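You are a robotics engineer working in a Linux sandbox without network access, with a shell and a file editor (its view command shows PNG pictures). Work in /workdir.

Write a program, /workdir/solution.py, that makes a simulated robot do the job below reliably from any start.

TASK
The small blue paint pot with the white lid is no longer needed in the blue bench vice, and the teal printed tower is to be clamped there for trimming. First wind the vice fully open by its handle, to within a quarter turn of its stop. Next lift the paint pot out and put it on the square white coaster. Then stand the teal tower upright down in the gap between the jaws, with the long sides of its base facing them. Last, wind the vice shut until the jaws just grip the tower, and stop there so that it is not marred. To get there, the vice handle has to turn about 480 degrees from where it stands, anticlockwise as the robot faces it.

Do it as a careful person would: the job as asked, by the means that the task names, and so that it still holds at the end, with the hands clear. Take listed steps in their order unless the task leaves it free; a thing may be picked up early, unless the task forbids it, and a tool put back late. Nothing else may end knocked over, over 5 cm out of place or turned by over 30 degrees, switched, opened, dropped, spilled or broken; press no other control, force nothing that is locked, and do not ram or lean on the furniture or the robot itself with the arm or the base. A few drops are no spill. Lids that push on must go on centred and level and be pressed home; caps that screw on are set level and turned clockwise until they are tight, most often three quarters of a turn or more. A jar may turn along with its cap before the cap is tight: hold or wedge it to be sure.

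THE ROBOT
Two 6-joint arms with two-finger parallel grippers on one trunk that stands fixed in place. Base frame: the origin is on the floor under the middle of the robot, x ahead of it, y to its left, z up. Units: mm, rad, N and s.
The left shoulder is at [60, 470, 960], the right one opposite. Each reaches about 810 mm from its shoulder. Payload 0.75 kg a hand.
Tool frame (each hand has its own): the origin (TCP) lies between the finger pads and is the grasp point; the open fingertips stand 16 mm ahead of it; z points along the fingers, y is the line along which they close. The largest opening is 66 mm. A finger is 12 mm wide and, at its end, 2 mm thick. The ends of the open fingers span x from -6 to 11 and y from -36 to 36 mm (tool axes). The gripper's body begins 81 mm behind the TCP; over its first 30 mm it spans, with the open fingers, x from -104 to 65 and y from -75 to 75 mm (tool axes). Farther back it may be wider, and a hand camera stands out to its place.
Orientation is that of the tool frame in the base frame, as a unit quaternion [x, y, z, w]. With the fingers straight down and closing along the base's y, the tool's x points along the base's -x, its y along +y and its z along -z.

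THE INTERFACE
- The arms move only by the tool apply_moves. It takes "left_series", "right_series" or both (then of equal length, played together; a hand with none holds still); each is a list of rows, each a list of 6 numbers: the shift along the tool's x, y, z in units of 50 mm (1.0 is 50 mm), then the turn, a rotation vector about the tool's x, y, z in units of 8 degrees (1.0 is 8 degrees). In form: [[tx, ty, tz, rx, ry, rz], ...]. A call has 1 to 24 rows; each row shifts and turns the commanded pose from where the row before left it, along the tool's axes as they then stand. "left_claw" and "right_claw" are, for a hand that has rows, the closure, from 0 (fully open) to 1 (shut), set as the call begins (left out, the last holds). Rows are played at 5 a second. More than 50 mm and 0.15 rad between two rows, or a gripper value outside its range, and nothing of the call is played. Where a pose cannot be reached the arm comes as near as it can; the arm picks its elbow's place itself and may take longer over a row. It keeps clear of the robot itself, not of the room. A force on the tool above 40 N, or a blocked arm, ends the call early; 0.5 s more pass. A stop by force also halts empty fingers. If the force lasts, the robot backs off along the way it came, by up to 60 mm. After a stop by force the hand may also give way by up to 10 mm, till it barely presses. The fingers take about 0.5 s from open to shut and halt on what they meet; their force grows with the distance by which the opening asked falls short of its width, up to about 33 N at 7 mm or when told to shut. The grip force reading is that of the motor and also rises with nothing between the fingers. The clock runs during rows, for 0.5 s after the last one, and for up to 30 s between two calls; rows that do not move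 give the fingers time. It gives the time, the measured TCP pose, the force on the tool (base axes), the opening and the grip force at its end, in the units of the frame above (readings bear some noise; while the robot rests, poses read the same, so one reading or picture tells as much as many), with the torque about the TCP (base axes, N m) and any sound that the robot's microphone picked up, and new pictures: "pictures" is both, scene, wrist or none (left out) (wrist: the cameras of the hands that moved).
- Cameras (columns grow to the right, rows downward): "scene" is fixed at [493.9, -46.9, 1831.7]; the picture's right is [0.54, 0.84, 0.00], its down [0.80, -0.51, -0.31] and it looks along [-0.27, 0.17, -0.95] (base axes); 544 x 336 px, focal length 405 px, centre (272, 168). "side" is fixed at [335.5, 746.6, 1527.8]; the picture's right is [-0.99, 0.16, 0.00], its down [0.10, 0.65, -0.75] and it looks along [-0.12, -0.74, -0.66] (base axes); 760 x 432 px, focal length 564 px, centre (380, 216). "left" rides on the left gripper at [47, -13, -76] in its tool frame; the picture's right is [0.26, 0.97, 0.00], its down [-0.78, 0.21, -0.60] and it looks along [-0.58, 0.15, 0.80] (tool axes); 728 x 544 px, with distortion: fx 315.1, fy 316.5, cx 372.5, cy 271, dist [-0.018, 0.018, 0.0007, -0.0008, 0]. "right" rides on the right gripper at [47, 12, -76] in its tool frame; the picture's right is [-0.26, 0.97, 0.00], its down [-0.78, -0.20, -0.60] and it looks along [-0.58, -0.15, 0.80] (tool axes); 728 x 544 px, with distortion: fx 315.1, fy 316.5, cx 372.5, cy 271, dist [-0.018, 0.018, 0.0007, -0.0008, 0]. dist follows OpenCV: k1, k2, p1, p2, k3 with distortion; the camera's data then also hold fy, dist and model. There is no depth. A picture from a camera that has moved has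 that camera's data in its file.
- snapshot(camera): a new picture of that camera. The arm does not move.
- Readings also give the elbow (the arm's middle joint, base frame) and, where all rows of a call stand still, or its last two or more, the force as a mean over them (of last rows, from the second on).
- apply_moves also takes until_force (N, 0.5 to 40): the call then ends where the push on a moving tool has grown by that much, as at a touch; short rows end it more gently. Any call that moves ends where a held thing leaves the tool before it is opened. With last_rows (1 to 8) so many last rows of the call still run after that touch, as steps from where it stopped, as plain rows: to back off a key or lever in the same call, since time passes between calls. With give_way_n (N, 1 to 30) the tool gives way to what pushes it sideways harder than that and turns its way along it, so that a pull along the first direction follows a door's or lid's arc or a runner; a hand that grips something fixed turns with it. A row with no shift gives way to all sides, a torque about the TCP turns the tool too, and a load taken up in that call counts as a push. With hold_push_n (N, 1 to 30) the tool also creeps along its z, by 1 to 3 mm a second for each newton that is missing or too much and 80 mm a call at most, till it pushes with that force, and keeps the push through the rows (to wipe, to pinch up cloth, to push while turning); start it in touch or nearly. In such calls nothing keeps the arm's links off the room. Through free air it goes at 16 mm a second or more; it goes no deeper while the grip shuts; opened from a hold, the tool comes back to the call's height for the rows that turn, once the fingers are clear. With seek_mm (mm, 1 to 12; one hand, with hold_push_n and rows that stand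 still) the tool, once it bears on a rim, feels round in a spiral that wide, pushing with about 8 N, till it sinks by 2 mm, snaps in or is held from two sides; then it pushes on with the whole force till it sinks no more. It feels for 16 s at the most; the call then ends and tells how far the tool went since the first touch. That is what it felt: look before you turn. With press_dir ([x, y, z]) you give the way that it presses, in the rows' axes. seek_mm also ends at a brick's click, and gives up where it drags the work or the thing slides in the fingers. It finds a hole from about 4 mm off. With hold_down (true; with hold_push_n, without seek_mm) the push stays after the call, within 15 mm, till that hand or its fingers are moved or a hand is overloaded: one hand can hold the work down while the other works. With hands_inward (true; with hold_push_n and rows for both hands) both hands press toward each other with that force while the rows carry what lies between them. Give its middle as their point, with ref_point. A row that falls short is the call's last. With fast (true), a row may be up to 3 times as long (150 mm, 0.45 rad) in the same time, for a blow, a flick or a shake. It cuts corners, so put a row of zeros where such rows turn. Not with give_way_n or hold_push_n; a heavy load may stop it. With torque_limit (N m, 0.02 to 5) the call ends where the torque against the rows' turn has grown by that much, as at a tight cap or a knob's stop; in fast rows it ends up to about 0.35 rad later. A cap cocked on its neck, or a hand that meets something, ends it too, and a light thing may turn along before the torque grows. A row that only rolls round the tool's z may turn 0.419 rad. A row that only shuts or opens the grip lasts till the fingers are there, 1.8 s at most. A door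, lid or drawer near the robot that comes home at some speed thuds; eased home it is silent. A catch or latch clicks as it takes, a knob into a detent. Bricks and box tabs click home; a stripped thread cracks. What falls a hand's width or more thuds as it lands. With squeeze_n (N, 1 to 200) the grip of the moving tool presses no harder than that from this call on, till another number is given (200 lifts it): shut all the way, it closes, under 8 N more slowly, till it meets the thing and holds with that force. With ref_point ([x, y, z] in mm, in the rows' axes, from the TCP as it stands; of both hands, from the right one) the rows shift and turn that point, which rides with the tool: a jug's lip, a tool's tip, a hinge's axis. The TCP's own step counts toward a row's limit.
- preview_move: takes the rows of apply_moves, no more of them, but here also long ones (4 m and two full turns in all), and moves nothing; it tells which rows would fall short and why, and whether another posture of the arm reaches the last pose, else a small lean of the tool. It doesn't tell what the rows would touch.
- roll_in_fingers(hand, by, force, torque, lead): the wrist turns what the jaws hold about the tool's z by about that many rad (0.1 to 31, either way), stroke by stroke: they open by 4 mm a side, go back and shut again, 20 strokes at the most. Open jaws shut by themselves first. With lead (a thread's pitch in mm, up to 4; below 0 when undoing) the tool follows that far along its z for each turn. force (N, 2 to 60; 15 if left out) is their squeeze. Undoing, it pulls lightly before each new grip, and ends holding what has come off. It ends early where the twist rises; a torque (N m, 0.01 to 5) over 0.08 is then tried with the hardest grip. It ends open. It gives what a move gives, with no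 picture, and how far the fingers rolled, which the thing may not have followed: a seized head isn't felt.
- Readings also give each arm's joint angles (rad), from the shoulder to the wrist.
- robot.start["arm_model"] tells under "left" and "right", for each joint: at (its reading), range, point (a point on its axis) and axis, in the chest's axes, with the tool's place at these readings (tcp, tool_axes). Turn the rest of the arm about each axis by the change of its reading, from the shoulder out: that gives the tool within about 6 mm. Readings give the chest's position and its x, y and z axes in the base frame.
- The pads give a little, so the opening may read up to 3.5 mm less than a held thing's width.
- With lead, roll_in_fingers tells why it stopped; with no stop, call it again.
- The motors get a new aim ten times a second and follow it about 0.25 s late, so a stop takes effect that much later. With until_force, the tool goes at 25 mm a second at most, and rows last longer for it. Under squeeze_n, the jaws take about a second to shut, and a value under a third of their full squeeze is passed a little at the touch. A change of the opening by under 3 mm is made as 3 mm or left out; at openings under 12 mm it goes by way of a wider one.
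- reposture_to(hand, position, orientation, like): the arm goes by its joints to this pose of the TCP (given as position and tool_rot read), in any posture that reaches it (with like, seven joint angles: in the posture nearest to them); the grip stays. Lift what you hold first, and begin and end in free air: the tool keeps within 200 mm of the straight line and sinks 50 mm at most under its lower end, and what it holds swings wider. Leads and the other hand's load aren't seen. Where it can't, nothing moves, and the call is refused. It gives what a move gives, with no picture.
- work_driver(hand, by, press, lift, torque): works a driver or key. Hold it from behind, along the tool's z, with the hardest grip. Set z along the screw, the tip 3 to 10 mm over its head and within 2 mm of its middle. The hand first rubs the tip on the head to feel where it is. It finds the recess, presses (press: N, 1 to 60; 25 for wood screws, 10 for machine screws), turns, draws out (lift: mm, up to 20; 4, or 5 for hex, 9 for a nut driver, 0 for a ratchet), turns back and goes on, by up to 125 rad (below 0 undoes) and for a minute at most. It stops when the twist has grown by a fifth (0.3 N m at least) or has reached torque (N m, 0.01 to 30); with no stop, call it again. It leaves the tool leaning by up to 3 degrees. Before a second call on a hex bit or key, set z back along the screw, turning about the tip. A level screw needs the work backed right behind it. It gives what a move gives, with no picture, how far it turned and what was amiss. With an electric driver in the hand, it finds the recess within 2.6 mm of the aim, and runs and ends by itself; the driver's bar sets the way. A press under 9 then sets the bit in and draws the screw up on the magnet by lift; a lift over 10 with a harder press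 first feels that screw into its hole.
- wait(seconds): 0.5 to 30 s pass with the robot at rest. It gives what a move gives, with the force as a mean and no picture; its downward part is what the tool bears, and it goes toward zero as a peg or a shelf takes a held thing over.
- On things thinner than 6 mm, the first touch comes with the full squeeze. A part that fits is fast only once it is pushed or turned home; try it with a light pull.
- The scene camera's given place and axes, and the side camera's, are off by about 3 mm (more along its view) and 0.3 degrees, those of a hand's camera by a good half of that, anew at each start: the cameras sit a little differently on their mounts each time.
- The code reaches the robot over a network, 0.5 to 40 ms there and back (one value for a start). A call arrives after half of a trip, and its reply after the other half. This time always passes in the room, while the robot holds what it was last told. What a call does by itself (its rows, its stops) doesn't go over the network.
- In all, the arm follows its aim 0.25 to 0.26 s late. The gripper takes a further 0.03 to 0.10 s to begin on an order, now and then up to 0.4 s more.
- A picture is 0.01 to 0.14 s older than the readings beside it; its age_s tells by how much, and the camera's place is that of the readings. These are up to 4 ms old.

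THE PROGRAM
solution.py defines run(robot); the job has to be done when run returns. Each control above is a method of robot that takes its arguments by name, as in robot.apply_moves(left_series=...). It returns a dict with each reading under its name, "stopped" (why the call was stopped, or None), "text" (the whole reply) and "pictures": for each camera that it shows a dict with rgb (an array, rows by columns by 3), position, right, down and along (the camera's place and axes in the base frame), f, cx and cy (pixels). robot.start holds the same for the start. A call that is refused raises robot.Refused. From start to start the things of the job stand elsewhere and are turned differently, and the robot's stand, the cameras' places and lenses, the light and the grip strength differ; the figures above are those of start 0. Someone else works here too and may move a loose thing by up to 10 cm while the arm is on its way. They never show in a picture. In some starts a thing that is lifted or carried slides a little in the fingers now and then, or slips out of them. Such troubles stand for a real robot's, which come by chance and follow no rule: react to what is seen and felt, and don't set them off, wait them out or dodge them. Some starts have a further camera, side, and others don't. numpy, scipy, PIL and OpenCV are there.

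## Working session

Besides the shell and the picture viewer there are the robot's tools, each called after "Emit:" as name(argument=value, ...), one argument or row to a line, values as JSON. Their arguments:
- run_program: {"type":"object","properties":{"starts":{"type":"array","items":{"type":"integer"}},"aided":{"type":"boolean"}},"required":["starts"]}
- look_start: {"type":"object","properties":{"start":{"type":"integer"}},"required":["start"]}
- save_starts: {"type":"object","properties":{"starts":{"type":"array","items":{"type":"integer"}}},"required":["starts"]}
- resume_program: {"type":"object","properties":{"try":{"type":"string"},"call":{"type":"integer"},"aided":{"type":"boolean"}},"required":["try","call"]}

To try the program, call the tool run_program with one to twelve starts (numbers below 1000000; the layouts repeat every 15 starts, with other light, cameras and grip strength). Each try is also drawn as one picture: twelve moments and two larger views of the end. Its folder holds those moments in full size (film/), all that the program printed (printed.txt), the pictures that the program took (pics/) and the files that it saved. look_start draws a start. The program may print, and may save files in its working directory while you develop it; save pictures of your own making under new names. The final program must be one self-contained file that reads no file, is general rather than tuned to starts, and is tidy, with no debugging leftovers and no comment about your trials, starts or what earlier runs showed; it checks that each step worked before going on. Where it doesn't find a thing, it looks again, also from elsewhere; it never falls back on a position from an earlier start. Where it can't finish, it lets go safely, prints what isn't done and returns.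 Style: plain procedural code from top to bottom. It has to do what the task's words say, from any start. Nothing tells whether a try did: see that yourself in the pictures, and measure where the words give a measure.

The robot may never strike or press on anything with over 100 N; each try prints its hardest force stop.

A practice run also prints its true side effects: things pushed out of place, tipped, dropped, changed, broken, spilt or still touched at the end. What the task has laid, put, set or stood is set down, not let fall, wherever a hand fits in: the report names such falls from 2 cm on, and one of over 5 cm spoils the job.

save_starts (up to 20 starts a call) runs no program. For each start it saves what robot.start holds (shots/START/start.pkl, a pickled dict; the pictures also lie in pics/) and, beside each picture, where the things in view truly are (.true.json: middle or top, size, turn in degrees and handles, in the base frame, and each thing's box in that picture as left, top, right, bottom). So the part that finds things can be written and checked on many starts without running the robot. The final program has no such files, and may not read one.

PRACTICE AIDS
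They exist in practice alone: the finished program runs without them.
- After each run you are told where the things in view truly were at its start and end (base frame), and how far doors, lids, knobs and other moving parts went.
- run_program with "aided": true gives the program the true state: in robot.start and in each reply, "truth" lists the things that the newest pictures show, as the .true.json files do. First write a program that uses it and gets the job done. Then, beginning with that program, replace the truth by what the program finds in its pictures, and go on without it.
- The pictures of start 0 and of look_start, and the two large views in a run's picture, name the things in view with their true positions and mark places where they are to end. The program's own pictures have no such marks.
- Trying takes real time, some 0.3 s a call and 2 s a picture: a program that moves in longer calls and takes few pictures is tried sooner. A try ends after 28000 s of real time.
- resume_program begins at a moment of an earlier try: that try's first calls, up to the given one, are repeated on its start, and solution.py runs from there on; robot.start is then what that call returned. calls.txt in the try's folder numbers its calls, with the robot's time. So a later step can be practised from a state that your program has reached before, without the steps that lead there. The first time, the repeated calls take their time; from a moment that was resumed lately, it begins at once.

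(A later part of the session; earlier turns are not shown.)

```bash
cd /workdir && python3 sm.py 021 | grep -v "vice fits" | cut -c1-1100; sed -n '/DROPPING/,$p' runs/021_start37/log.txt | grep -v " vice \| view " | cut -c1-220
```

```text
== runs/021_start37 he tower between the jaws; wind the vice shut on the tower; see that the pot is still on the coaster
   62 knob; 84 CP open; 95 search pot [-13 4 130] 53; 95 pick pot 3 left [36 189 40]; 121 deliver left 1 [36 189 40]; 126 DROPPING pot [60 139 208]; 132 lost pot; 143 search coaster [37 191 7] 0; 146 search pot [-10 115 19] 85; 146 search pot [-10 116 19] 84; 153 pick pot inf None [37 191 39 ]; 153 pick pot inf None [30 290 31]; 153 pick pot inf None [30 290 20]; 153 pick pot inf None [-20 -290 20]; 187 pick pot inf None [36 192 38]; 187 pick pot inf None [30 290 31]; 187 pick pot inf None [30 290 20]; 187 pick pot inf None [-20 -290 20]; 219 search coaster [36 191 5] 0; 222 pick pot inf None [36 191 37]; 222 pick pot inf None [30 290 31]; 222 pick pot inf None [30 290 20]; 222 pick pot inf None [-20 -290 20]; 256 pick pot inf None [36 190 37]; 256 pick pot inf None [30 290 31]; 256 pick pot inf None [30 290 20]; 256 pick pot inf None [-20 -290 20]; 291 pick pot inf None [35 191 37]; 291 pick pot inf None [30 290 31]; 291 pick pot inf None [30 290 20]; 291 pick pot inf None [-20 -290 20]
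== runs/021_start38  'share': 0.5176339453062054, 'fake': np.str_('tower'), 'shift': array([  2.3, -22.9,   0. ])}
Done.
   57 knob; 80 CP open; 91 search pot [-12 4 129] 53; 91 pick pot 4 left [31 189 34]; 116 deliver left 0 [31 189 34]; 152 CP pot; 159 FAKE tower [2 -22 0 ]; 159 pick tower 0 right [-19 0 107]; 165 search tower [36 -209 37] 0; 176 pick tower 1 right [-19 0 107]; 197 deliver right 0 [-19 0 107]; 200 DROPPING tower [25 -102 229]; 207 lost tower; 215 search tower [7 -190 39 ] 0; 215 search tower [8 -188 38] 0; 221 pick tower 0 right [-19 0 107]; 238 deliver right 0 [-19 0 107]; 280 CP tower; 303 knob; 305 STOP left-tool; 390 CP pot
== runs/021_start39 , 'share': 0.7694992188033118, 'fake': np.str_('coaster'), 'shift': array([ 3. , 14.4,  0. ])}
Done.
   58 knob; 82 CP open; 92 FAKE coaster [3 14 0 ]; 92 pick pot 4 left [36 204 38]; 117 deliver left 2 [36 204 38]; 122 DROPPING pot [51 194 191]; 128 lost pot; 140 search pot [36 93 20] 86; 147 pick pot inf None [33 190 37]; 147 pick pot inf None [30 290 31]; 147 pick pot 11 left [30 290 20]; 188 deliver left inf handover inf; 188 deliver left inf [33 190 37]; 188 deliver left inf handover inf; 188 deliver left inf [30 290 31]; 188 deliver left 5 [30 290 20]; 212 HELD 0.91 [0.4, 0.3, -9.3]; 239 pick pot 8 left [34 191 38]; 259 deliver left 0 [34 191 38]; 304 CP pot; 311 pick tower 9 right [-19 0 107]; 335 deliver right 5 [-19 0 107]; 373 CP tower; 394 knob; 440 STOP left-tool; 483 CP pot
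== runs/021_start40 '), 'share': 0.7778655645315546, 'fake': np.str_('tower'), 'shift': array([-8.2, 64.9,  0. ])}
Done.
   56 knob; 79 CP open; 90 search pot [-12 4 129] 53; 90 pick pot 7 left [34 189 38 ]; 117 deliver left 1 [34 189 38 ]; 124 DROPPING pot [78 189 227]; 129 lost pot; 142 search pot [129 140 19] 87; 149 pick pot inf None [35 190 38]; 149 pick pot inf None [-20 290 31]; 149 pick pot 16 left [-20 290 20]; 192 deliver left inf handover inf; 192 deliver left inf [35 190 38]; 192 deliver left inf handover inf; 192 deliver left inf [-20 290 31]; 192 deliver left 5 [-20 290 20]; 242 search coaster [35 189 5 ] 0; 245 pick pot 8 left [35 189 36]; 265 deliver left 0 [35 189 36]; 306 CP pot; 314 FAKE tower [-8 64 0 ]; 314 pick tower 0 right [-19 0 107]; 319 search tower [33 -211 37] 0; 331 pick tower 0 right [-19 0 107]; 350 deliver right 0 [-19 0 107]; 386 CP tower; 410 knob; 411 STOP left-tool; 497 CP pot
== runs/021_start41  'share': 0.2797975389228654, 'fake': np.str_('tower'), 'shift': array([-28.5,  35.9,   0. ])}
Done.
   58 knob; 81 CP open; 91 search pot [-13 4 130] 53; 91 pick pot 2 left [33 189 36]; 117 deliver left 0 [33 189 36]; 120 DROPPING pot [32 74 223]; 126 lost pot; 134 search coaster [29 219 6] 0; 137 search pot [32 131 18] 86; 137 search pot [33 131 19] 87; 148 pick pot inf None [29 219 38]; 148 pick pot inf None [-20 130 31]; 148 pick pot 28 left [-20 130 20]; 190 deliver left inf handover inf; 190 deliver left inf [29 219 38]; 190 deliver left inf handover inf; 190 deliver left inf [-20 130 31]; 190 deliver left 6 [-20 130 20]; 249 pick pot 5 left [29 219 37]; 271 deliver left 0 [29 219 37]; 312 CP pot; 319 FAKE tower [-28 35 0 ]; 319 pick tower 2 right [-19 0 107]; 326 search tower [37 -211 37 ] 0; 339 pick tower 2 right [-19 0 107]; 358 deliver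 right 2 [-19 0 107]; 397 CP tower; 416 knob; 501 CP pot
== runs/021_start42 ), 'share': 0.374288130541204, 'fake': np.str_('coaster'), 'shift': array([-3.2, 29.3,  0. ])}
Done.
   59 knob; 68 STOP left-tool; 83 CP open; 93 FAKE coaster [-3 29 0 ]; 93 pick pot 22 right [30 219 36]; 119 deliver right inf handover 13; 160 deliver left 0 [30 219 36]; 181 search coaster [33 190 5] 0; 186 deliver left 0 [33 190 37]; 214 CP pot; 222 pick tower 3 right [-19 0 107]; 243 deliver right 2 [-19 0 107]; 246 DROPPING tower [40 -136 237]; 252 lost tower; 260 search tower [41 -131 7] 94; 269 pick tower 41 right [-19 0 107]; 303 deliver right inf handover 16; 342 deliver left 0 [-19 0 107]; 385 CP tower; 406 knob; 408 STOP left-tool; 419 STOP left-tool; 496 CP pot
 126.4 DROPPING pot [ 60.6 139.8 208.4]
 132.9 lost pot
 143.1 search coaster [ 37.7 191.6   7.3] 0.5
 143.1 #30 coaster  like 1.37 share 0.97 [ 1.1  1.7 -1.6  0.5 -0.4 -1.4]
 146.6 search pot [-10.3 115.9  19.3] 85.9
 146.6 #31 pot  like 0.69 share 1.00 False
 146.6 search pot [-10.7 116.4  19.4] 84.7
 146.6 #32 pot  like 0.92 share 0.97 False
 153.0 #34 pot  like 0.90 share 0.98 [ 0.8 -0.2 -0.5 -0.2 -1.6 -0.3]
 153.0 TRUTH  handle 24.10 | pot [336.0, 136.0, 879.0] tilt 88 yaw -103.0 | coaster [381.0, 212.0, 863.0] tilt 0 yaw 178.0 | tower [380.0, -190.0, 899.0] tilt 0 yaw -90.0 | jaw 0.40
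 153.0 in place? pot -47.2 -75.5 -20.6 86.0 [-0.1  0.  -1. ]
 153.0 pick pot inf None [ 37.7 191.6  39. ]
 153.0 pick pot inf None [ 30.  290.   31.7]
 153.0 pick pot inf None [ 30. 290.  20.]
 153.0 pick pot inf None [ -20. -290.   20.]
 185.1 #37 coaster  like 1.37 share 0.99 [-1.5  1.  -0.3 -0.1  0.3 -0.4]
 187.7 #39 pot  like 0.91 share 0.98 [-0.   0.   0.1 -0.  -0.   0.1]
 187.7 TRUTH  handle 24.10 | pot [336.0, 136.0, 879.0] tilt 88 yaw -103.0 | coaster [381.0, 212.0, 863.0] tilt 0 yaw 178.0 | tower [380.0, -190.0, 899.0] tilt 0 yaw -90.0 | jaw 0.40
 187.7 in place? pot -45.7 -76.5 -20.2 86.1 [-0.1  0.  -1. ]
 187.7 pick pot inf None [ 36.2 192.6  38.7]
 187.7 pick pot inf None [ 30.  290.   31.7]
 187.7 pick pot inf None [ 30. 290.  20.]
 187.7 pick pot inf None [ -20. -290.   20.]
 219.8 search coaster [ 36.1 191.4   5.6] 0.6
 219.8 #40 coaster  like 1.37 share 0.97 [-0.  -1.1 -1.4  0.3 -0.2  0.2]
 222.7 #42 pot  like 0.90 share 0.98 [ 0.2 -0.3 -0.2  0.   0.1 -0. ]
 222.7 TRUTH  handle 24.10 | pot [336.0, 136.0, 879.0] tilt 88 yaw -103.0 | coaster [381.0, 212.0, 863.0] tilt 0 yaw 178.0 | tower [380.0, -190.0, 899.0] tilt 0 yaw -90.0 | jaw 0.40
 222.7 in place? pot -45.5 -75.7 -19.0 86.0 [-0.1  0.  -1. ]
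 222.7 pick pot inf None [ 36.1 191.4  37.3]
 222.7 pick pot inf None [ 30.  290.   31.7]
 222.7 pick pot inf None [ 30. 290.  20.]
 222.7 pick pot inf None [ -20. -290.   20.]
 254.7 #43 coaster  like 1.38 share 0.97 [ 0.1 -0.9  0.3  0.1  0.1  0. ]
 256.9 #45 pot  like 0.89 share 0.97 [ 0.   0.2  0.1 -0.   0.  -0.1]
 256.9 TRUTH  handle 24.10 | pot [336.0, 136.0, 879.0] tilt 88 yaw -103.0 | coaster [381.0, 212.0, 863.0] tilt 0 yaw 178.0 | tower [380.0, -190.0, 899.0] tilt 0 yaw -90.0 | jaw 0.40
 256.9 in place? pot -45.6 -74.7 -19.2 86.0 [-0.1  0.  -1. ]
 256.9 pick pot inf None [ 36.3 190.6  37.6]
 256.9 pick pot inf None [ 30.  290.   31.7]
 256.9 pick pot inf None [ 30. 290.  20.]
 256.9 pick pot inf None [ -20. -290.   20.]
 289.0 #48 coaster  like 1.37 share 0.98 [-0.6  1.   0.   0.1  0.1 -0.1]
 291.6 #50 pot  like 0.91 share 0.98 [ 0.2 -0.2 -0.1  0.   0.  -0. ]
 291.6 TRUTH  handle 24.10 | pot [336.0, 136.0, 879.0] tilt 88 yaw -103.0 | coaster [381.0, 212.0, 863.0] tilt 0 yaw 178.0 | tower [380.0, -190.0, 899.0] tilt 0 yaw -90.0 | jaw 0.40
 291.6 in place? pot -44.9 -75.9 -19.3 85.9 [-0.1  0.  -1. ]
 291.6 pick pot inf None [ 35.7 191.6  37.6]
 291.6 pick pot inf None [ 30.  290.   31.7]
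 291.6 pick pot inf None [ 30. 290.  20.]
 291.6 pick pot inf None [ -20. -290.   20.]
 323.6 #51 coaster  like 1.38 share 0.97 [ 0.3 -0.1  0.1  0.  -0.   0.1]
 325.8 #53 pot  like 0.91 share 0.98 [-0.   0.1  0.2 -0.  -0.1  0.1]
 325.8 TRUTH  handle 24.10 | pot [336.0, 136.0, 879.0] tilt 88 yaw -103.0 | coaster [381.0, 212.0, 863.0] tilt 0 yaw 178.0 | tower [380.0, -190.0, 899.0] tilt 0 yaw -90.0 | jaw 0.40
 325.8 in place? pot -45.2 -75.7 -19.3 86.1 [-0.1  0.  -1. ]
```

```bash
cd /workdir && cp -r src bak/src_ctx5b && wc -l src/*.py && cat src/a_shapes.py src/c_arms.py
```

```text
  179 src/a_shapes.py
  380 src/b_vision.py
  232 src/c_arms.py
  157 src/d_plans.py
  173 src/e_looking.py
   89 src/f_crank.py
  178 src/g_carry.py
  118 src/h_job.py
 1506 total
"""Open the bench vice, put the paint pot on the coaster and clamp the tower in the vice.

Poses are 4 x 4 matrices in mm; angles are in degrees. Unless a name says otherwise, poses are in
the bench frame: its origin lies on the bench top under the middle of the fixed jaw's face, x runs
along the spindle away from the handle, and z is up. Things are found by fitting their shapes to
the pictures, and each sight of the vice also corrects the readings of the arm that took it.
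"""
import itertools

import cv2
import numpy as np
from scipy.spatial import ConvexHull, cKDTree
from scipy.spatial.transform import Rotation

HANDS = ("left", "right")
TO_OPEN = 480.0         # turn of the handle from where it stands to its stop
OPEN_GAP = 42.0         # between the jaws at the stop
FEED = 6.0 / 360        # travel of the jaw for a degree of the handle
SPINDLE_Z, GAP_FLOOR, JAW_TOP = 58.0, 68.0, 114.5
CRANK_ARM, KNOB_X = 60.0, -167.0
POT_RADIUS, POT_HALF = 20.0, 31.7
TOWER_BASE, TOWER_THICK, TOWER_HALF = 22.0, 13.6, 39.0
COASTER_TOP = 6.0
OPEN_ENOUGH = 30.0      # the handle is left this far short of its stop
TOUCHING = (OPEN_GAP - TOWER_THICK) / FEED


# ---------------------------------------------------------------- geometry

def frame(shift=(0, 0, 0), turn=(0, 0, 0)):
    pose = np.eye(4)
    pose[:3, :3] = cv2.Rodrigues(np.radians(np.array(turn, float)))[0]
    pose[:3, 3] = shift
    return pose


def inverse(pose):
    return np.linalg.inv(pose)


def carry(pose, points):
    return points @ np.swapaxes(pose[..., :3, :3], -1, -2) + pose[..., None, :3, 3]


def nudged(pose, change):
    """The pose shifted and turned about its own origin, along the outer axes."""
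    moved = frame(turn=change[3:6]) @ pose
    moved[:3, 3] = pose[:3, 3] + change[:3]
    return moved


def shifted(pose, shift):
    return frame(shift) @ pose


def difference(pose, origin):
    """The change for which nudged(origin, change) is the pose."""
    turn = Rotation.from_matrix(pose[:3, :3] @ origin[:3, :3].T).as_rotvec(degrees=True)
    return np.r_[pose[:3, 3] - origin[:3, 3], turn]


def has_moved(pose, before, shift, turn):
    change = difference(pose, before)
    return np.linalg.norm(change[:3]) > shift or np.linalg.norm(change[3:]) > turn


def slopes(function, x, step=0.01):
    value = function(x)
    return value, np.array([(function(x + d) - value) / step for d in np.eye(len(x)) * step]).T


def lean_of(pose):
    return np.degrees(np.arccos(np.clip(pose[2, 2], -1, 1)))


# ---------------------------------------------------------------- shapes

def block(x0, x1, half, z0, z1, bevel=0.0):
    middle = np.array([(x0 + x1) / 2, 0, (z0 + z1) / 2])
    size = np.array([(x1 - x0) / 2, half, (z1 - z0) / 2])
    signs = np.array(list(itertools.product((-1, 1), repeat=3)))
    return np.unique(np.vstack([middle + signs * (size - bevel * (1 - e)) for e in np.eye(3)]), axis=0)


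def lathe(profile, axis=2, at=(0, 0, 0), sides=24):
    a = np.arange(sides) * 2 * np.pi / sides
    rings = [np.c_[r * np.cos(a), r * np.sin(a), np.full(sides, h)] for r, h in profile]
    return np.roll(np.vstack(rings), axis - 2, axis=1) + at


def rounded(x0, x1, half, radius, levels):
    corners = [(x1 - radius, half - radius), (x0 + radius, half - radius),
               (x0 + radius, radius - half), (x1 - radius, radius - half)]
    return np.array([(x + (radius - inset) * np.cos(a), y + (radius - inset) * np.sin(a), z)
                     for inset, z in levels for quarter, (x, y) in enumerate(corners)
                     for a in (quarter + np.linspace(0, 1, 5)) * np.pi / 2])


def solid(colour, corners, step=2.5):
    """A convex part: its faces, and points along its edges with the two faces that meet there."""
    hull = ConvexHull(corners)
    normals, rows = hull.equations[:, :3], []
    for i, neighbours in enumerate(hull.neighbors):
        for k, j in enumerate(neighbours):
            if j > i and normals[i] @ normals[j] < 0.9995:
                a, b = corners[np.delete(hull.simplices[i], k)]
                length = np.linalg.norm(b - a)
                count = max(1, round(length / step))
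                rows += [np.r_[a + (b - a) * (m + 0.5) / count, (b - a) / length, normals[i], normals[j],
                               length / count] for m in range(count)]
    rows = np.array(rows)
    return dict(colour=colour, corners=corners, faces=np.unique(hull.equations.round(4), axis=0),
                at=rows[:, :3], along=rows[:, 3:6], one=rows[:, 6:9], other=rows[:, 9:12], length=rows[:, 12],
                sharp=(rows[:, 6:9] * rows[:, 9:12]).sum(1) < 0.8)


SHAPES = {
    "vice": [solid("blue", block(3.7, 32.3, 49.8, 69, JAW_TOP, 5.2)),
             solid("blue", block(4.2, 114.2, 31.6, 15.6, 69.7, 7)),
             solid("blue", rounded(-35, 103.3, 54.5, 25, [(0, 0), (0, 11), (5, 16.2)])),
             solid("steel", block(0.2, 3.6, 49.8, 70, JAW_TOP)),
             solid("steel", block(42, 104.3, 25, 70, 82.5)),
             solid("steel", block(-27.5, -4, 78.2, 0, 2)),
             solid("steel", block(72, 95.5, 78.2, 0, 2))],
    "jaw": [solid("blue", block(-71, -45.3, 49.8, 69, JAW_TOP, 5.2)),
            solid("blue", block(-76, -46, 30, 25, 69.8, 5.2)),
            solid("steel", block(-45.3, -OPEN_GAP, 49.8, 70, JAW_TOP)),
            solid("steel", block(-55, 20, 16.4, 38.4, GAP_FLOOR))],
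    "crank": [solid("steel", lathe([(10, -156.3), (10, -70)], 0)),
              solid("steel", lathe([(5, -CRANK_ARM), (5, CRANK_ARM)], 1, (-146.2, 0, 0), 16)),
              solid("steel", lathe([(8 * np.sin(a), CRANK_ARM + 8 * np.cos(a)) for a in np.linspace(0.15, 3, 9)],
                                   1, (-146.2, 0, 0), 16)),
              solid("black", lathe([(8.9, -191.7), (8.9, -142)], 0, (0, -CRANK_ARM, 0)))],
    "pot": [solid("paint", lathe([(17.6, -POT_HALF), (19.9, -28.8), (19.9, 9)])),
            solid("white", lathe([(19.9, 9), (19.9, 14.4), (17.2, 18.8)])),
            solid("white", lathe([(19.7, 18.8), (19.7, POT_HALF)]))],
    "tower": [solid("teal", block(-6, 6, 21, -37, 38.6)),
              solid("teal", block(-TOWER_BASE / 2, TOWER_BASE / 2, 25, -TOWER_HALF, -37))],
    "coaster": [solid("white", rounded(-47.5, 47.5, 47.5, 10, [(0, -COASTER_TOP), (0, 0)]))],
}
VICE = ("vice", "jaw", "crank")
LOOSE = ("pot", "tower", "coaster")

# Sections of a finger: z, then its spans in x and, from the face of its tip, in y (tool axes).
FINGER = [(16, (-6, 11), (0, 3)), (-20, (-16, 23), (3, 22)), (-50, (-27, 35), (7, 28)), (-80, (-26, 26), (7, 28))]
# Spans in x, y and z of the gripper's rail, its two camera mounts and the wrist.
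BODY = [((-38, 38), (-76, 76), (-105, -80)), ((-108, -38), (-27, 27), (-138, -94)),
        ((38, 65), (-30, 30), (-111, -80)), ((-38, 38), (-38, 38), (-230, -105))]


def finger_points(opening, levels):
    table = np.array([(z, *xs, *ys) for z, xs, ys in FINGER[::-1]], float)
    x0, x1, y0, y1 = [np.interp(levels, table[:, 0], table[:, k]) for k in range(1, 5)]
    return np.vstack([np.c_[x, y + opening / 2, levels] for x in (x0, (x0 + x1) / 2, x1) for y in (y0, y1)])


def hand_points(opening):
    finger = finger_points(opening, np.arange(16, -81, -8.0))
    body = [list(itertools.product(*[np.linspace(a, b, 2 + (b - a) // 30) for a, b in box])) for box in BODY]
    return np.vstack([finger, finger * [1, -1, 1]] + body)


def vice_poses(wound):
    """Poses of the vice's parts with the handle wound in so far from its open stop."""
    return {"vice": np.eye(4), "jaw": frame((wound * FEED, 0, 0)),
            "crank": frame((wound * FEED, 0, SPINDLE_Z), (wound, 0, 0))}


def knob_at(wound):
    return (vice_poses(wound)["crank"] @ [KNOB_X, -CRANK_ARM, 0, 1])[:3]


def distance_to(name, pose, points):
    local = (points - pose[:3, 3]) @ pose[:3, :3]
    gaps = []
    for part in SHAPES[name]:
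        outside = np.maximum(part["corners"].min(0) - local, local - part["corners"].max(0))
        gaps.append(np.linalg.norm(np.maximum(outside, 0), axis=-1) + np.minimum(outside.max(-1), 0))
    return np.min(gaps, axis=0)


# ---------------------------------------------------------------- arms
# An arm's joints are its swing, the pitch of its upper arm, the bend of its elbow and the roll, pitch and roll
# of its wrist. Its errors are the six joints' offsets, its camera's shift and the bench's shift and yaw.

WRIST_TO_TOOL = Rotation.from_euler("y", 90, degrees=True)
ERROR_SPREAD = np.array([1.5, 1.5, 1.5, 3, 3, 3, 1.7, 1.7, 1.7, 8, 8, 12, 0.7])
ERROR_DRIFT = np.array([0.06, 0.06, 0.06, 0.12, 0.12, 0.12, 0, 0, 0, 0, 0, 0, 0])
VIEW_SPREAD = np.array([0.7, 0.7, 0.7, 0.2, 0.2, 0.2])
FRICTION_LAG = np.array([0.1, 0.8, 0.55, 0.25, 0.25, 0.25])
PARKED = (20, -25, 50)      # inward headings of a folded arm; each hides another part of the bench


def euler(axes, angles):
    return Rotation.from_euler(axes, np.stack(angles, axis=-1), degrees=True)


def wrist_joints(swing, pitch, tool_axes):
    return (euler("ZY", [swing, pitch]).inv() * Rotation.from_matrix(tool_axes) * WRIST_TO_TOOL.inv()).as_euler("XYX", True)


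def make_arm(start, hand):
    model = start["arm_model"][hand]
    used = [k for k, (low, high) in enumerate(model["range"]) if high > low]
    chest = frame(start["chest position"])
    chest[:3, :3] = np.transpose(start["chest axes"])
    shoulder, elbow, wrist, tcp = carry(chest, np.array([model["point"][used[k]] for k in (1, 2, 4)] + [model["tcp"]]))
    links = np.array([elbow - shoulder, wrist - elbow, tcp - wrist])
    lengths = np.linalg.norm(links, axis=1)
    swing = np.arctan2(wrist[1] - shoulder[1], wrist[0] - shoulder[0])
    ahead, across = np.array([np.cos(swing), np.sin(swing), 0]), np.array([-np.sin(swing), np.cos(swing), 0])
    upper, fore = np.degrees(np.arctan2(-links[:2, 2], links[:2] @ ahead))
    tool_axes = chest[:3, :3] @ np.transpose(model["tool_axes"])
    joints = np.r_[np.degrees(swing), upper, fore - upper, wrist_joints(np.degrees(swing), fore, tool_axes)]
    axes = np.array(model["axis"])[used] @ chest[:3, :3].T
    signs = np.sign((axes * [(0, 0, 1), across, across, links[1], np.cross(links[1], links[2]), links[2]]).sum(1))
    zeros = joints - signs * np.degrees(model["at"])[used]
    low, high = np.sort(zeros + signs * np.degrees(model["range"])[used].T, axis=0)
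    low[2], low[4] = 10, 12     # keep off a straight elbow and a straight wrist
    return dict(hand=hand, shoulder=shoulder, lengths=lengths, used=used, signs=signs, zeros=zeros, low=low, high=high,
                errors=np.zeros(13), doubt=np.diag(ERROR_SPREAD ** 2), sights=0, lead=np.zeros(6), held=None, tried=[])


def forward(arm, joints):
    """The tool's pose and the elbow's place in the base frame, for one or many sets of joints."""
    swing, pitch, bend, *wrist = np.transpose(joints)
    fore = euler("ZY", [swing, pitch + bend])
    tool = fore * euler("XYX", wrist) * WRIST_TO_TOOL
    elbow = arm["shoulder"] + euler("ZY", [swing, pitch]).apply([arm["lengths"][0], 0, 0])
    pose = np.broadcast_to(np.eye(4), np.shape(swing) + (4, 4)).copy()
    pose[..., :3, :3] = tool.as_matrix()
    pose[..., :3, 3] = elbow + fore.apply([arm["lengths"][1], 0, 0]) + tool.apply([0, 0, arm["lengths"][2]])
    return pose, elbow


def bench_for(job, errors):
    return nudged(job["bench"], np.r_[errors[9:12], 0, 0, errors[12]])


def joints_for(job, arm, poses):
    """The joint readings at which the tool truly has these poses."""
    poses = bench_for(job, arm["errors"]) @ poses
    upper, fore, hand = arm["lengths"]
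    x, y, z = np.transpose(poses[..., :3, 3] - hand * poses[..., :3, 2] - arm["shoulder"])
    bend = np.arccos(np.clip((x * x + y * y + z * z - upper ** 2 - fore ** 2) / (2 * upper * fore), -1, 1))
    pitch = -np.arctan2(z, np.hypot(x, y)) - np.arctan2(fore * np.sin(bend), upper + fore * np.cos(bend))
    swing, pitch, bend = np.degrees([np.arctan2(y, x), pitch, bend])
    wrist = wrist_joints(swing, pitch + bend, poses[..., :3, :3])
    return np.concatenate([np.stack([swing, pitch, bend], axis=-1), wrist], axis=-1) - arm["errors"][:6]


def tool_at(job, arm, joints, errors=None):
    """Where the tool truly is at these joint readings."""
    errors = arm["errors"] if errors is None else errors
    return inverse(bench_for(job, errors)) @ forward(arm, joints + errors[:6])[0]


def slack(arm, joints):
    """How far the joints are from their limits."""
    bend = joints[..., 2] + arm["errors"][2] - arm["low"][2]
    return np.minimum(np.minimum(joints - arm["low"], arm["high"] - joints).min(-1), bend)


def take_reading(job, reply):
    job["reply"] = reply
    for hand, arm in job["arms"].items():
        arm["joints"] = arm["zeros"] + arm["signs"] * np.degrees(reply[hand + "_joint angles"])[arm["used"]]
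        arm["read"] = frame(reply[hand + "_position"])
        arm["read"][:3, :3] = Rotation.from_quat(reply[hand + "_tool_rot"]).as_matrix()
        arm["opening"] = reply[hand + "_gripper_width"]


def tool_of(job, arm):
    return tool_at(job, arm, arm["joints"])


def other_arm(job, arm):
    return next(other for other in job["arms"].values() if other is not arm)


def shoulder_of(job, arm):
    return (inverse(job["bench"]) @ np.r_[arm["shoulder"], 1])[:3]


def heading_to(job, arm, target):
    x, y = target[:2] - shoulder_of(job, arm)[:2]
    return np.degrees(np.arctan2(y, x))


# ---------------------------------------------------------------- room to move

def room_for(job, points, without=()):
    """The least distance from each set of points to the bench and to the things on it."""
    x, y, z = np.moveaxis(points, -1, 0)
    clutter = np.maximum(z - 50, np.minimum(170 - x, 370 - abs(y)))
    tall = np.maximum(z - 220, np.maximum(130 - x, 310 - abs(y)))
    gaps = [np.maximum(np.minimum(z, np.minimum(clutter, tall)), -90 - x), z + 30]
    gaps += [distance_to(name, pose, points) for name, pose in {**vice_poses(job["wound"]), **job["things"]}.items()
             if name not in without]
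    return np.min(gaps, axis=(0, -1))


def outline_of(job, arm, joints):
    """Points on the hand, its load and the forearm's middle line, for each set of joints."""
    tools = tool_at(job, arm, joints)
    points = hand_points(66 if arm["held"] is None else arm["opening"])
    if arm["held"] is not None:
        points = np.vstack([points] + [carry(arm["grip"], part["corners"][::3]) for part in SHAPES[arm["held"]]])
    elbow = carry(inverse(job["bench"]), forward(arm, joints)[1][..., None, :])
    wrist = carry(tools, np.array([[0, 0, -arm["lengths"][2]]]))
    return np.concatenate([carry(tools, points)] + [wrist + t * (elbow - wrist) for t in (0.25, 0.5, 0.75, 1)], axis=-2)


def room_along(job, arm, path):
    """The room that the arm has at each set of joints, from the things and from the other arm."""
    other = other_arm(job, arm)
    points = outline_of(job, arm, path)
    apart = cKDTree(outline_of(job, other, other["joints"])).query(points[:, ::3])[0].min(1) - 45
    return np.minimum(room_for(job, points), apart)


# ---------------------------------------------------------------- moving

def call(job, arm, rows, claw=None, **options):
    if claw is not None:
        options[arm["hand"] + "_claw"] = float(claw)
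    reply = job["robot"].apply_moves(**{arm["hand"] + "_series": np.array(rows, float).tolist()}, **options)
    take_reading(job, reply)
    return reply


def set_fingers(job, arm, opening, **options):
    call(job, arm, np.zeros((7, 6)), claw=1 - opening / 66, **options)


def drive(job, arm, path, anew=True, **options):
    """Take the arm through the sets of joints, aiming ahead by its friction. Returns whether it got through."""
    if anew:
        arm["goal"] = arm["joints"]
        arm["aim"] = forward(arm, arm["joints"] + arm["lead"])[0]
    rows = []
    for joints in path:
        arm["lead"] = np.clip(arm["lead"] + 4 * (joints - arm["goal"]), -FRICTION_LAG, FRICTION_LAG)
        arm["goal"] = joints
        aim = forward(arm, joints + arm["lead"])[0]
        change = difference(aim, arm["aim"])
        for _ in range(count := int(max(np.linalg.norm(change[:3]) / 48, np.linalg.norm(change[3:]) / 8.4)) + 1):
            rows.append((change.reshape(2, 3) / count @ arm["aim"][:3, :3] / [[50], [8]]).ravel())
            arm["aim"] = nudged(arm["aim"], change / count)
    for first in range(0, len(rows), 24):
        reply = call(job, arm, rows[first:first + 24], **options)
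        if reply["stopped"] or "out of reach" in reply["text"]:
            arm["lead"] = np.zeros(6)
            return False
    return True


def eased(length, step):
    """Shares of a way that is covered in steps no longer than this, gently at both ends."""
    return (1 - np.cos(np.linspace(0, np.pi, int(np.pi / 2 * length / step) + 2)[1:])) / 2


def straight(job, arm, pose, step=15, **options):
    """Move the tool straight to a pose, as far as it is in reach."""
    now = tool_of(job, arm)
    change = difference(pose, now)
    shares = eased(max(np.linalg.norm(change[:3]), 4 * np.linalg.norm(change[3:])), step)
    path = joints_for(job, arm, np.array([nudged(now, share * change) for share in shares]))
    in_reach = np.minimum.accumulate(slack(arm, path)) > min(0, slack(arm, arm["joints"]) - 1)
    return drive(job, arm, path[in_reach], **options) and in_reach.all()


def settle(job, arm, pose, within=1.2):
    """Work off what is left between the tool and a pose close by. Returns the distance that remains."""
    for _ in range(5):
        miss = difference(pose, tool_of(job, arm))
        if np.linalg.norm(miss[:3]) < within and np.linalg.norm(miss[3:]) < within:
            break
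        straight(job, arm, pose, 3)
    return np.linalg.norm(pose[:3, 3] - tool_of(job, arm)[:3, 3])


def travel(job, arm, joints):
    """Take the arm to a set of joints, in an arc that is as high as it needs to keep clear."""
    start, options = arm["joints"], []
    length = np.linalg.norm(np.diff(forward(arm, np.linspace(start, joints, 6))[0][:, :3, 3], axis=0), axis=1).sum()
    for lift in (0, 6, 12, 20, 30):
        shares = eased(max(length + 12 * lift, 5 * abs(joints - start).max()), 45 if arm["held"] is None else 32)
        path = start + np.outer(shares, joints - start)
        path[:, 1] = np.maximum(path[:, 1] - lift * np.sqrt(abs(np.sin(np.pi * shares))), arm["low"][1] + 3)
        room = room_along(job, arm, np.vstack([start, path]))
        wanted = np.minimum(40, np.minimum(room[0] + 150 * shares, room[-1] + 150 * (1 - shares))) - 8
        options.append((max(0, (wanted - room[1:]).max()), lift, path))
        if options[-1][0] == 0:
            break
    return drive(job, arm, min(options, key=lambda option: option[:2])[2])


def pointing(position, yaw, tilt):
    """A tool pose: straight down, then tilted outward along a heading."""
    return frame(position, (0, 0, yaw)) @ frame(turn=(0, 180 - tilt, 0))


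def park(job, arm, inward=PARKED[0]):
    """Fold the arm up near its shoulder, high and out of the cameras' way."""
    heading = -inward * np.sign(arm["shoulder"][1])
    pose = frame(arm["shoulder"], (0, 0, heading)) @ pointing((202, 0, 210), 0, 20)
    joints = joints_for(job, arm, inverse(job["bench"]) @ pose)
    for _ in range(3):
        if abs(joints - arm["joints"]).max() > 8:
            travel(job, arm, joints)
```

```bash
cd /workdir && cat src/d_plans.py src/g_carry.py
```

```text
# ---------------------------------------------------------------- choosing grips and places

STAND_OFF = 70.0        # the hand comes in along its fingers from this far back
LIFT = 62.0             # a thing is lifted and lowered straight over this height
HANDOVER_COST = 7.0


def spun(name, pose):
    """All the poses in which a thing looks as it does in this one."""
    return np.array([pose @ frame(turn=(0, 0, yaw)) for yaw in range(0, 360, 15 if name == "pot" else 180)])


def grips_on(name):
    """Tool poses in a thing's own frame, but for its symmetry, and what each costs over the best kind of grip."""
    if name == "pot":
        ways = itertools.product((-10, 2, 24), range(-130, 131, 10))
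        grips = [(pointing((0, 0, height), 0, tilt) @ frame((0, 0, -3)),
                  (height > 10) * 2 + (tilt < 0) * 2 + (height > 10 and abs(tilt) > 90) * 10)
                 for height, tilt in ways if abs(tilt) >= 30 or height > 10]
    else:
        across_width, across_thickness, when_lying = (0, 0, 0), (90, 10, 1), (0, 15, 6)
        ways = itertools.product((TOWER_HALF - 10, -15), (across_width, across_thickness, when_lying), range(-130, 131, 5))
        grips = [(pointing((0, 0, height), yaw, 0) @ frame((outward * np.sign(tilt), 0, 0), (0, -tilt, 0)),
                  cost + (tilt < 0) * 3 + abs(tilt - 35) / 20)
                 for height, (yaw, outward, cost), tilt in ways if abs(tilt) >= (60 if height < 0 else 3 * outward)]
    return [np.array(column, float) for column in zip(*grips)]


def width_in(name, pose):
    """How wide a thing is between the fingers when it has this pose in the tool's frame."""
    return np.ptp(carry(pose, SHAPES[name][0]["corners"])[:, 1])


def ways_at(tools):
    """Each tool pose with those on the straight ways to and from it."""
    return np.stack([tools, tools @ frame((0, 0, -STAND_OFF / 2)), tools @ frame((0, 0, -STAND_OFF)),
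                     shifted(tools, (0, 0, LIFT))], axis=1)


def reach_cost(job, arm, tools):
    """What it costs an arm to work at each tool pose; one that it has been to before costs more, so a retry differs."""
    costs = np.full(len(tools), np.inf)
    usable = np.flatnonzero(tools[:, 2, 2] < 0.35)
    if len(usable):
        usable = usable[slack(arm, joints_for(job, arm, tools[usable])) > 4]
    if len(usable):
        joints = joints_for(job, arm, ways_at(tools[usable]).reshape(-1, 4, 4)).reshape(len(usable), -1, 6)
        free = slack(arm, joints).min(1)
        strain = np.maximum(0, 20 - free) / 3 + np.maximum(0, 30 - joints[:, :, 2].min(1)) / 1.5
        costs[usable] = np.where((free > 4) & (np.ptp(joints, axis=1).max(1) < 50), strain, np.inf)
    for before in arm["tried"]:
        costs += 1.5 * (np.linalg.norm(tools[:, :3, 3] - before[:3, 3], axis=1) < 30) * (tools[:, :3, 2] @ before[:3, 2] > 0.96)
    return costs


def room_cost(job, tools, name, wanted=10):
    room = room_for(job, carry(ways_at(tools)[:, :3], hand_points(66)).reshape(len(tools), -1, 3), [name])
    return np.where(room > wanted / 5, 12 * np.maximum(0, 1 - room / wanted), np.inf) + np.maximum(0, tools[:, 2, 2] + 0.6) * 5


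def holding_costs(job, arm, name, grips, places):
    """For each grip, what it costs an arm to have a thing at the best of the places, and that place."""
    tools = (places @ grips[:, None]).reshape(-1, 4, 4)
    costs = reach_cost(job, arm, tools)
    usable = np.flatnonzero(np.isfinite(costs))
    for first in range(0, len(usable), 50):
        costs[usable[first:first + 50]] += room_cost(job, tools[usable[first:first + 50]], name)
    costs = costs.reshape(len(grips), -1)
    return costs.min(1), places[costs.argmin(1)]


def hands_cost(grip, grips):
    """What it costs that an open hand comes to each of the grips while another one, at its grip, opens and leaves."""
    points = hand_points(66)
    ways = carry(ways_at(grips)[:, :3], points[points[:, 2] > -110]).reshape(len(grips), -1, 3)
    other = carry(ways_at(grip[None])[0, :3], np.vstack([points, hand_points(38)])).reshape(-1, 3)
    apart = cKDTree(other).query(ways, distance_upper_bound=30)[0].min(1)
    return np.where(apart > 10, np.maximum(0, 22 - apart) / 2, np.inf)


def best_handover(job, giver, name, grip, onward):
    """How the other arm best takes a thing over in the air: cost, the thing's pose and the new grip.

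    Onward is what the rest of the way costs that arm with each kind of grip.
    """
    grips, costs = grips_on(name)
    grips = (spun(name, np.eye(4)) @ grips[:, None]).reshape(-1, 4, 4)
    costs = np.repeat(costs + onward, len(grips) // len(costs))
    usable = np.isfinite(costs) & (grips[:, :3, 2] @ grip[:3, 2] < 0.3) & (abs(grips[:, 2, 3] - grip[2, 3]) > 18)
    if not usable.any():
        return np.inf, None, None
    grips, costs = grips[usable], costs[usable] + hands_cost(grip, grips[usable])
    usable = np.argsort(costs)[:min(60, np.isfinite(costs).sum())]
    ways = itertools.product((-20, 30), range(-180, 181, 60), (110, 200), range(-40, 41, 20), range(40, 101, 20), range(-90, 91, 30))
    tools = np.array([pointing((x, y, z), heading_to(job, giver, (x, y)) + turn, tilt) @ frame(turn=(0, 0, roll))
                      for x, y, z, turn, tilt, roll in ways if z > 150 or abs(y) > 100])
    tool_costs = reach_cost(job, giver, tools) + (tools[:, 2, 3] > 150)
    g, t = [index.ravel() for index in np.meshgrid(usable, np.flatnonzero(tool_costs < 4))]
    takes = tools[t] @ inverse(grip) @ grips[g]
    costs = HANDOVER_COST + costs[g] + tool_costs[t] + reach_cost(job, other_arm(job, giver), takes)
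    best = (np.inf, None, None)
    for batch in np.array_split(np.argsort(costs), len(costs) // 50 + 1)[:30]:
        if len(batch) and costs[batch[0]] < best[0]:
            total = costs[batch] + room_cost(job, takes[batch], name, 35) + room_cost(job, tools[t[batch]], name, 35)
            k = batch[total.argmin()]
            best = min(best, (total.min(), tools[t[k]] @ inverse(grip), grips[g[k]]), key=lambda option: option[0])
    return best


def onward_costs(job, name, places):
    """For each hand, what it costs to bring a thing to one of the places with each kind of grip."""
    return {hand: holding_costs(job, arm, name, grips_on(name)[0], places)[0] for hand, arm in job["arms"].items()}


def best_pick(job, name, pose, onward):
    """The arm and the grip with which a thing at a pose is best taken for the rest of its way, and what that costs."""
    grips, kinds = grips_on(name)
    picks = []
    for hand, arm in job["arms"].items():
        costs, spins = holding_costs(job, arm, name, grips, spun(name, pose))
        picks += [(kinds[k] + costs[k], onward[hand][k], arm, inverse(pose) @ spins[k] @ grips[k])
                  for k in np.flatnonzero(np.isfinite(costs))]
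    best = min([(np.inf, None, None)] + [(cost + rest, arm, grip) for cost, rest, arm, grip in picks], key=lambda o: o[0])
    for cost, _, arm, grip in sorted(picks, key=lambda pick: pick[0]):
        rest = onward[other_arm(job, arm)["hand"]]
        if cost + HANDOVER_COST + 5 + rest.min() < best[0]:
            best = min(best, (cost + best_handover(job, arm, name, grip, rest)[0], arm, grip), key=lambda o: o[0])
    return best


def goal_places(job, name):
    if name == "pot":
        return spun(name, frame(job["things"]["coaster"][:3, 3] + [0, 0, POT_HALF]))
    return spun(name, frame((-TOWER_BASE / 2 - 8, 0, GAP_FLOOR + TOWER_HALF)))


def free_spot(job, name, side):
    """A spot on the bench, to the left (1) or right (-1) of the vice, that is well clear of the other things."""
    spots = np.array([(x, y * side, 0) for x in (-20, 30, 90) for y in range(110, 291, 20)])
    free = np.min([distance_to(key, pose, spots) for key, pose in all_but(job, name).items()], axis=0)
    return spots[np.argmin(np.maximum(0, 65 - free) + np.hypot(spots[:, 0] - 20, abs(spots[:, 1]) - 190) / 10)]


def destinations(job, name):
    """Sets of places for a thing: its goal, then those where it can rest till a better grip takes it there."""
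    yield goal_places(job, name)
    onward = onward_costs(job, name, goal_places(job, name))
    standing, lying = ((POT_HALF, 0), (POT_RADIUS, 90)) if name == "pot" else ((TOWER_HALF, 0), (8, 94.5))
    stances = [stance(*standing, yaw) for yaw in range(0, 1 if name == "pot" else 180, 45)]
    for side in (1, -1):
        for ways in (stances, [stance(*lying, yaw) for yaw in range(0, 360, 45)]):
            poses = shifted(np.array(ways), free_spot(job, name, side))
            costs = np.array([best_pick(job, name, pose, onward)[0] for pose in poses])
            if np.isfinite(costs).any():
                yield np.vstack([spun(name, pose) for pose in poses[costs < costs.min() + 5]])


# ---------------------------------------------------------------- carrying

def still_holds(job, arm):
    """Whether the hand has its load. If that is gone, the hand opens and rises."""
    if arm["held"] is not None and arm["opening"] < 5:
        note("lost", arm["held"])
        arm["held"] = None
        straight(job, arm, shifted(tool_of(job, arm), (0, 0, 40)), 10)
        set_fingers(job, arm, 66)
    return arm["held"] is not None


def check_grip(job, arm, view):
    """Find from a hand's picture how its load has slid or swung between the fingers. Returns whether that is seen."""
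    name, grip = arm["held"], arm["grip"]
    to_camera = inverse(view["given"]) @ arm["read"] @ frame(-arm["errors"][6:9])
    others = in_camera(view, all_but(job, name))

    def place(x, _):
        return {**others, name: to_camera @ frame(x[:3], x[3:]) @ grip}

    def fitted(first, spread):
        x, _ = fit([view], (name,), place, first, spread, (10, 7, 5, 3, 2.5))
        seen, share = support(view, place(x, view), (name,))
        return seen * (share - 0.35) - np.linalg.norm(x) / 3, share * min(1, seen / 40), x

    slides = np.array([(*shift, 0, 0, 0) for shift in itertools.product(np.linspace(-4, 4, 6), (-2, 0, 2), np.linspace(-4, 4, 6))])
    middles = np.array([(x, 0, z, 0, swing, 0) for x in (-10, 0, 10) for z in (-10, 0, 10) for swing in range(-60, 61, 4)])
    shifts = slides[:, :3] @ to_camera[:3, :3].T
    scores = np.concatenate([likeness(view, {}, {name: place(x, view)[name]}, name, shifts, 100) for x in middles])
    guesses = (middles[:, None] + slides).reshape(-1, 6)
    near = np.flatnonzero(abs(guesses) @ [1, 0, 1, 0, 1, 0] < 5)
    unmoved = max((fitted(first, [1.5, 2, 1.5, 1, 1, 1]) for first in (np.zeros(6), guesses[near[scores[near].argmax()]])),
                  key=lambda f: f[0])
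    fits = [(1.15 * unmoved[0] + 5, *unmoved[1:]), fitted(unmoved[2], [12, 2, 12, 2, 30, 2])]
    for _ in range(8):
        first = guesses[scores.argmax()]
        fits.append(fitted(first, [12, 2, 12, 2, 30, 2]))
        scores[abs(guesses - first) @ [1, 0, 1, 0, 0.5, 0] < 7] = -np.inf
    _, share, x = max(fits, key=lambda f: f[0])
    note("held", name, view, {name: place(x, view)[name]}, "share %.2f" % share, x, arm["opening"], [int(f[0]) for f in fits])
    if share > 0.55:
        arm["grip"] = frame(x[:3], x[3:]) @ grip
    return share > 0.55


def back_off(job, arm):
    set_fingers(job, arm, 66)
    straight(job, arm, tool_of(job, arm) @ frame((0, 0, -STAND_OFF)), 8)


def take(job, arm, name, grip, offered=False):
    """Close a hand on a thing, watching it on the way in. Returns whether the hand has it.

    A thing that the other hand offers, and has seen, can only be a little off its known pose.
    """
    planned = job["things"][name]
    if not travel(job, arm, joints_for(job, arm, planned @ grip @ frame((0, 0, -STAND_OFF)))):
        return False
    for back in (30, 0):
        view = hand_view(job, arm)
        if offered:
            job["things"][name] = refine([view], name, job["things"][name], all_but(job, name), [3, 3, 2, 2, 2, 0.01])[0]
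            note(name, "offered", view, in_camera(view, {name: job["things"][name]}), difference(job["things"][name], planned))
        if (not (offered or locate(job, name, [view])) or has_moved(job["things"][name], planned, 15, 20)
                or not straight(job, arm, job["things"][name] @ grip @ frame((0, 0, -back)), 8)):
            back_off(job, arm)
            return False
    if settle(job, arm, job["things"][name] @ grip) < 8:
        set_fingers(job, arm, 0, squeeze_n=20)
    note("gripped", name, arm["opening"], difference(tool_of(job, arm), job["things"][name] @ grip))
    if abs(arm["opening"] + 2 - width_in(name, inverse(grip))) > 6:
        back_off(job, arm)
        return False
    arm["held"], arm["grip"] = name, inverse(tool_of(job, arm)) @ job["things"].pop(name)
    arm["grip"][1, 3] = 0
    return True


def pick_up(job, arm, name, grip):
    park(job, other_arm(job, arm))
    arm["tried"].append(job["things"][name] @ grip)
    if take(job, arm, name, grip):
        straight(job, arm, shifted(tool_of(job, arm), (0, 0, LIFT)), 10)
    if still_holds(job, arm):
        check_grip(job, arm, hand_view(job, arm))


def hand_over(job, giver, meeting, grip):
    name, taker = giver["held"], other_arm(job, giver)
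    taker["tried"].append(meeting @ grip)
    through = travel(job, giver, joints_for(job, giver, meeting @ inverse(giver["grip"])))
    if not still_holds(job, giver) or not through:
        return
    seen = check_grip(job, giver, hand_view(job, giver))
    job["things"][name] = tool_of(job, giver) @ giver["grip"]
    if not has_moved(job["things"][name], meeting, 25, 15) and take(job, taker, name, grip, seen):
        giver["held"] = None
        back_off(job, giver)
        park(job, giver)
        if still_holds(job, taker):
            check_grip(job, taker, hand_view(job, taker))
    else:
        del job["things"][name]
        park(job, taker)


def coaster_moved(job, view):
    """Whether a hand's picture, or else a fixed camera, shows the coaster well away from where it was."""
    pose = seen_at(job, "coaster", [view])
    if pose is None:
        pose = seen_at(job, "coaster", fixed_views(job))
    if pose is None or not has_moved(pose, job["things"]["coaster"], 12, 180):
        return False
    job["things"]["coaster"] = pose
    return True


def put_down(job, arm, place):
    """Set the load down. The hand keeps it if it slides in the fingers or if the coaster is not where it was."""
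    name, planned = arm["held"], arm["grip"]
    on_coaster = name == "pot" and distance_to("coaster", job["things"]["coaster"], place[:3, 3]) < POT_HALF + 3

    def above(height):
        return shifted(place @ inverse(arm["grip"]), (0, 0, height))

    arm["tried"].append(above(0))
    through = travel(job, arm, joints_for(job, arm, above(LIFT)))
    for height in (LIFT, 15):
        through = through and straight(job, arm, above(height), 8) and settle(job, arm, above(height)) < 8
        if not still_holds(job, arm):
            return
        view = hand_view(job, arm)
        check_grip(job, arm, view)
        if not through or has_moved(arm["grip"], planned, 8, 10) or (on_coaster and coaster_moved(job, view)):
            straight(job, arm, above(LIFT), 8)
            return
    straight(job, arm, above(4), 4)
    settle(job, arm, above(4))
    straight(job, arm, above(-4), 2)
    note("down", difference(tool_of(job, arm) @ arm["grip"], place), job["reply"][arm["hand"] + "_force"])
    job["things"][name], arm["held"] = place, None
    back_off(job, arm)


def deliver(job, arm, places):
    """Take the next step to bring a hand's load to one of the places. Returns whether there is a way."""
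    name, grip = arm["held"], inverse(arm["grip"])
    (cost,), (place,) = holding_costs(job, arm, name, grip[None], places)
    if cost > HANDOVER_COST + 5:
        onward, _ = holding_costs(job, other_arm(job, arm), name, grips_on(name)[0], places)
        handover_cost, meeting, new_grip = best_handover(job, arm, name, grip, onward)
        note("deliver", arm["hand"], cost, "handover", handover_cost)
        if handover_cost < cost:
            hand_over(job, arm, meeting, new_grip)
            return True
    note("deliver", arm["hand"], cost, place[:3, 3])
    if np.isfinite(cost):
        put_down(job, arm, place)
    return np.isfinite(cost)


def move(job, name):
    """Take a thing to its goal; failing that, lay it where it can be gripped better, or put it back."""
    origin = job["things"][name]
    for places in destinations(job, name):
        cost, arm, grip = best_pick(job, name, origin, onward_costs(job, name, places))
        note("pick", name, cost, arm and arm["hand"], places[0][:3, 3])
        if grip is not None:
            pick_up(job, arm, name, grip)
            break
    for _ in range(8):
        arm = next((arm for arm in job["arms"].values() if still_holds(job, arm)), None)
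        choices = itertools.chain(destinations(job, name), [spun(name, origin)])
        if arm is None or not any(deliver(job, arm, places) for places in choices):
            return
```

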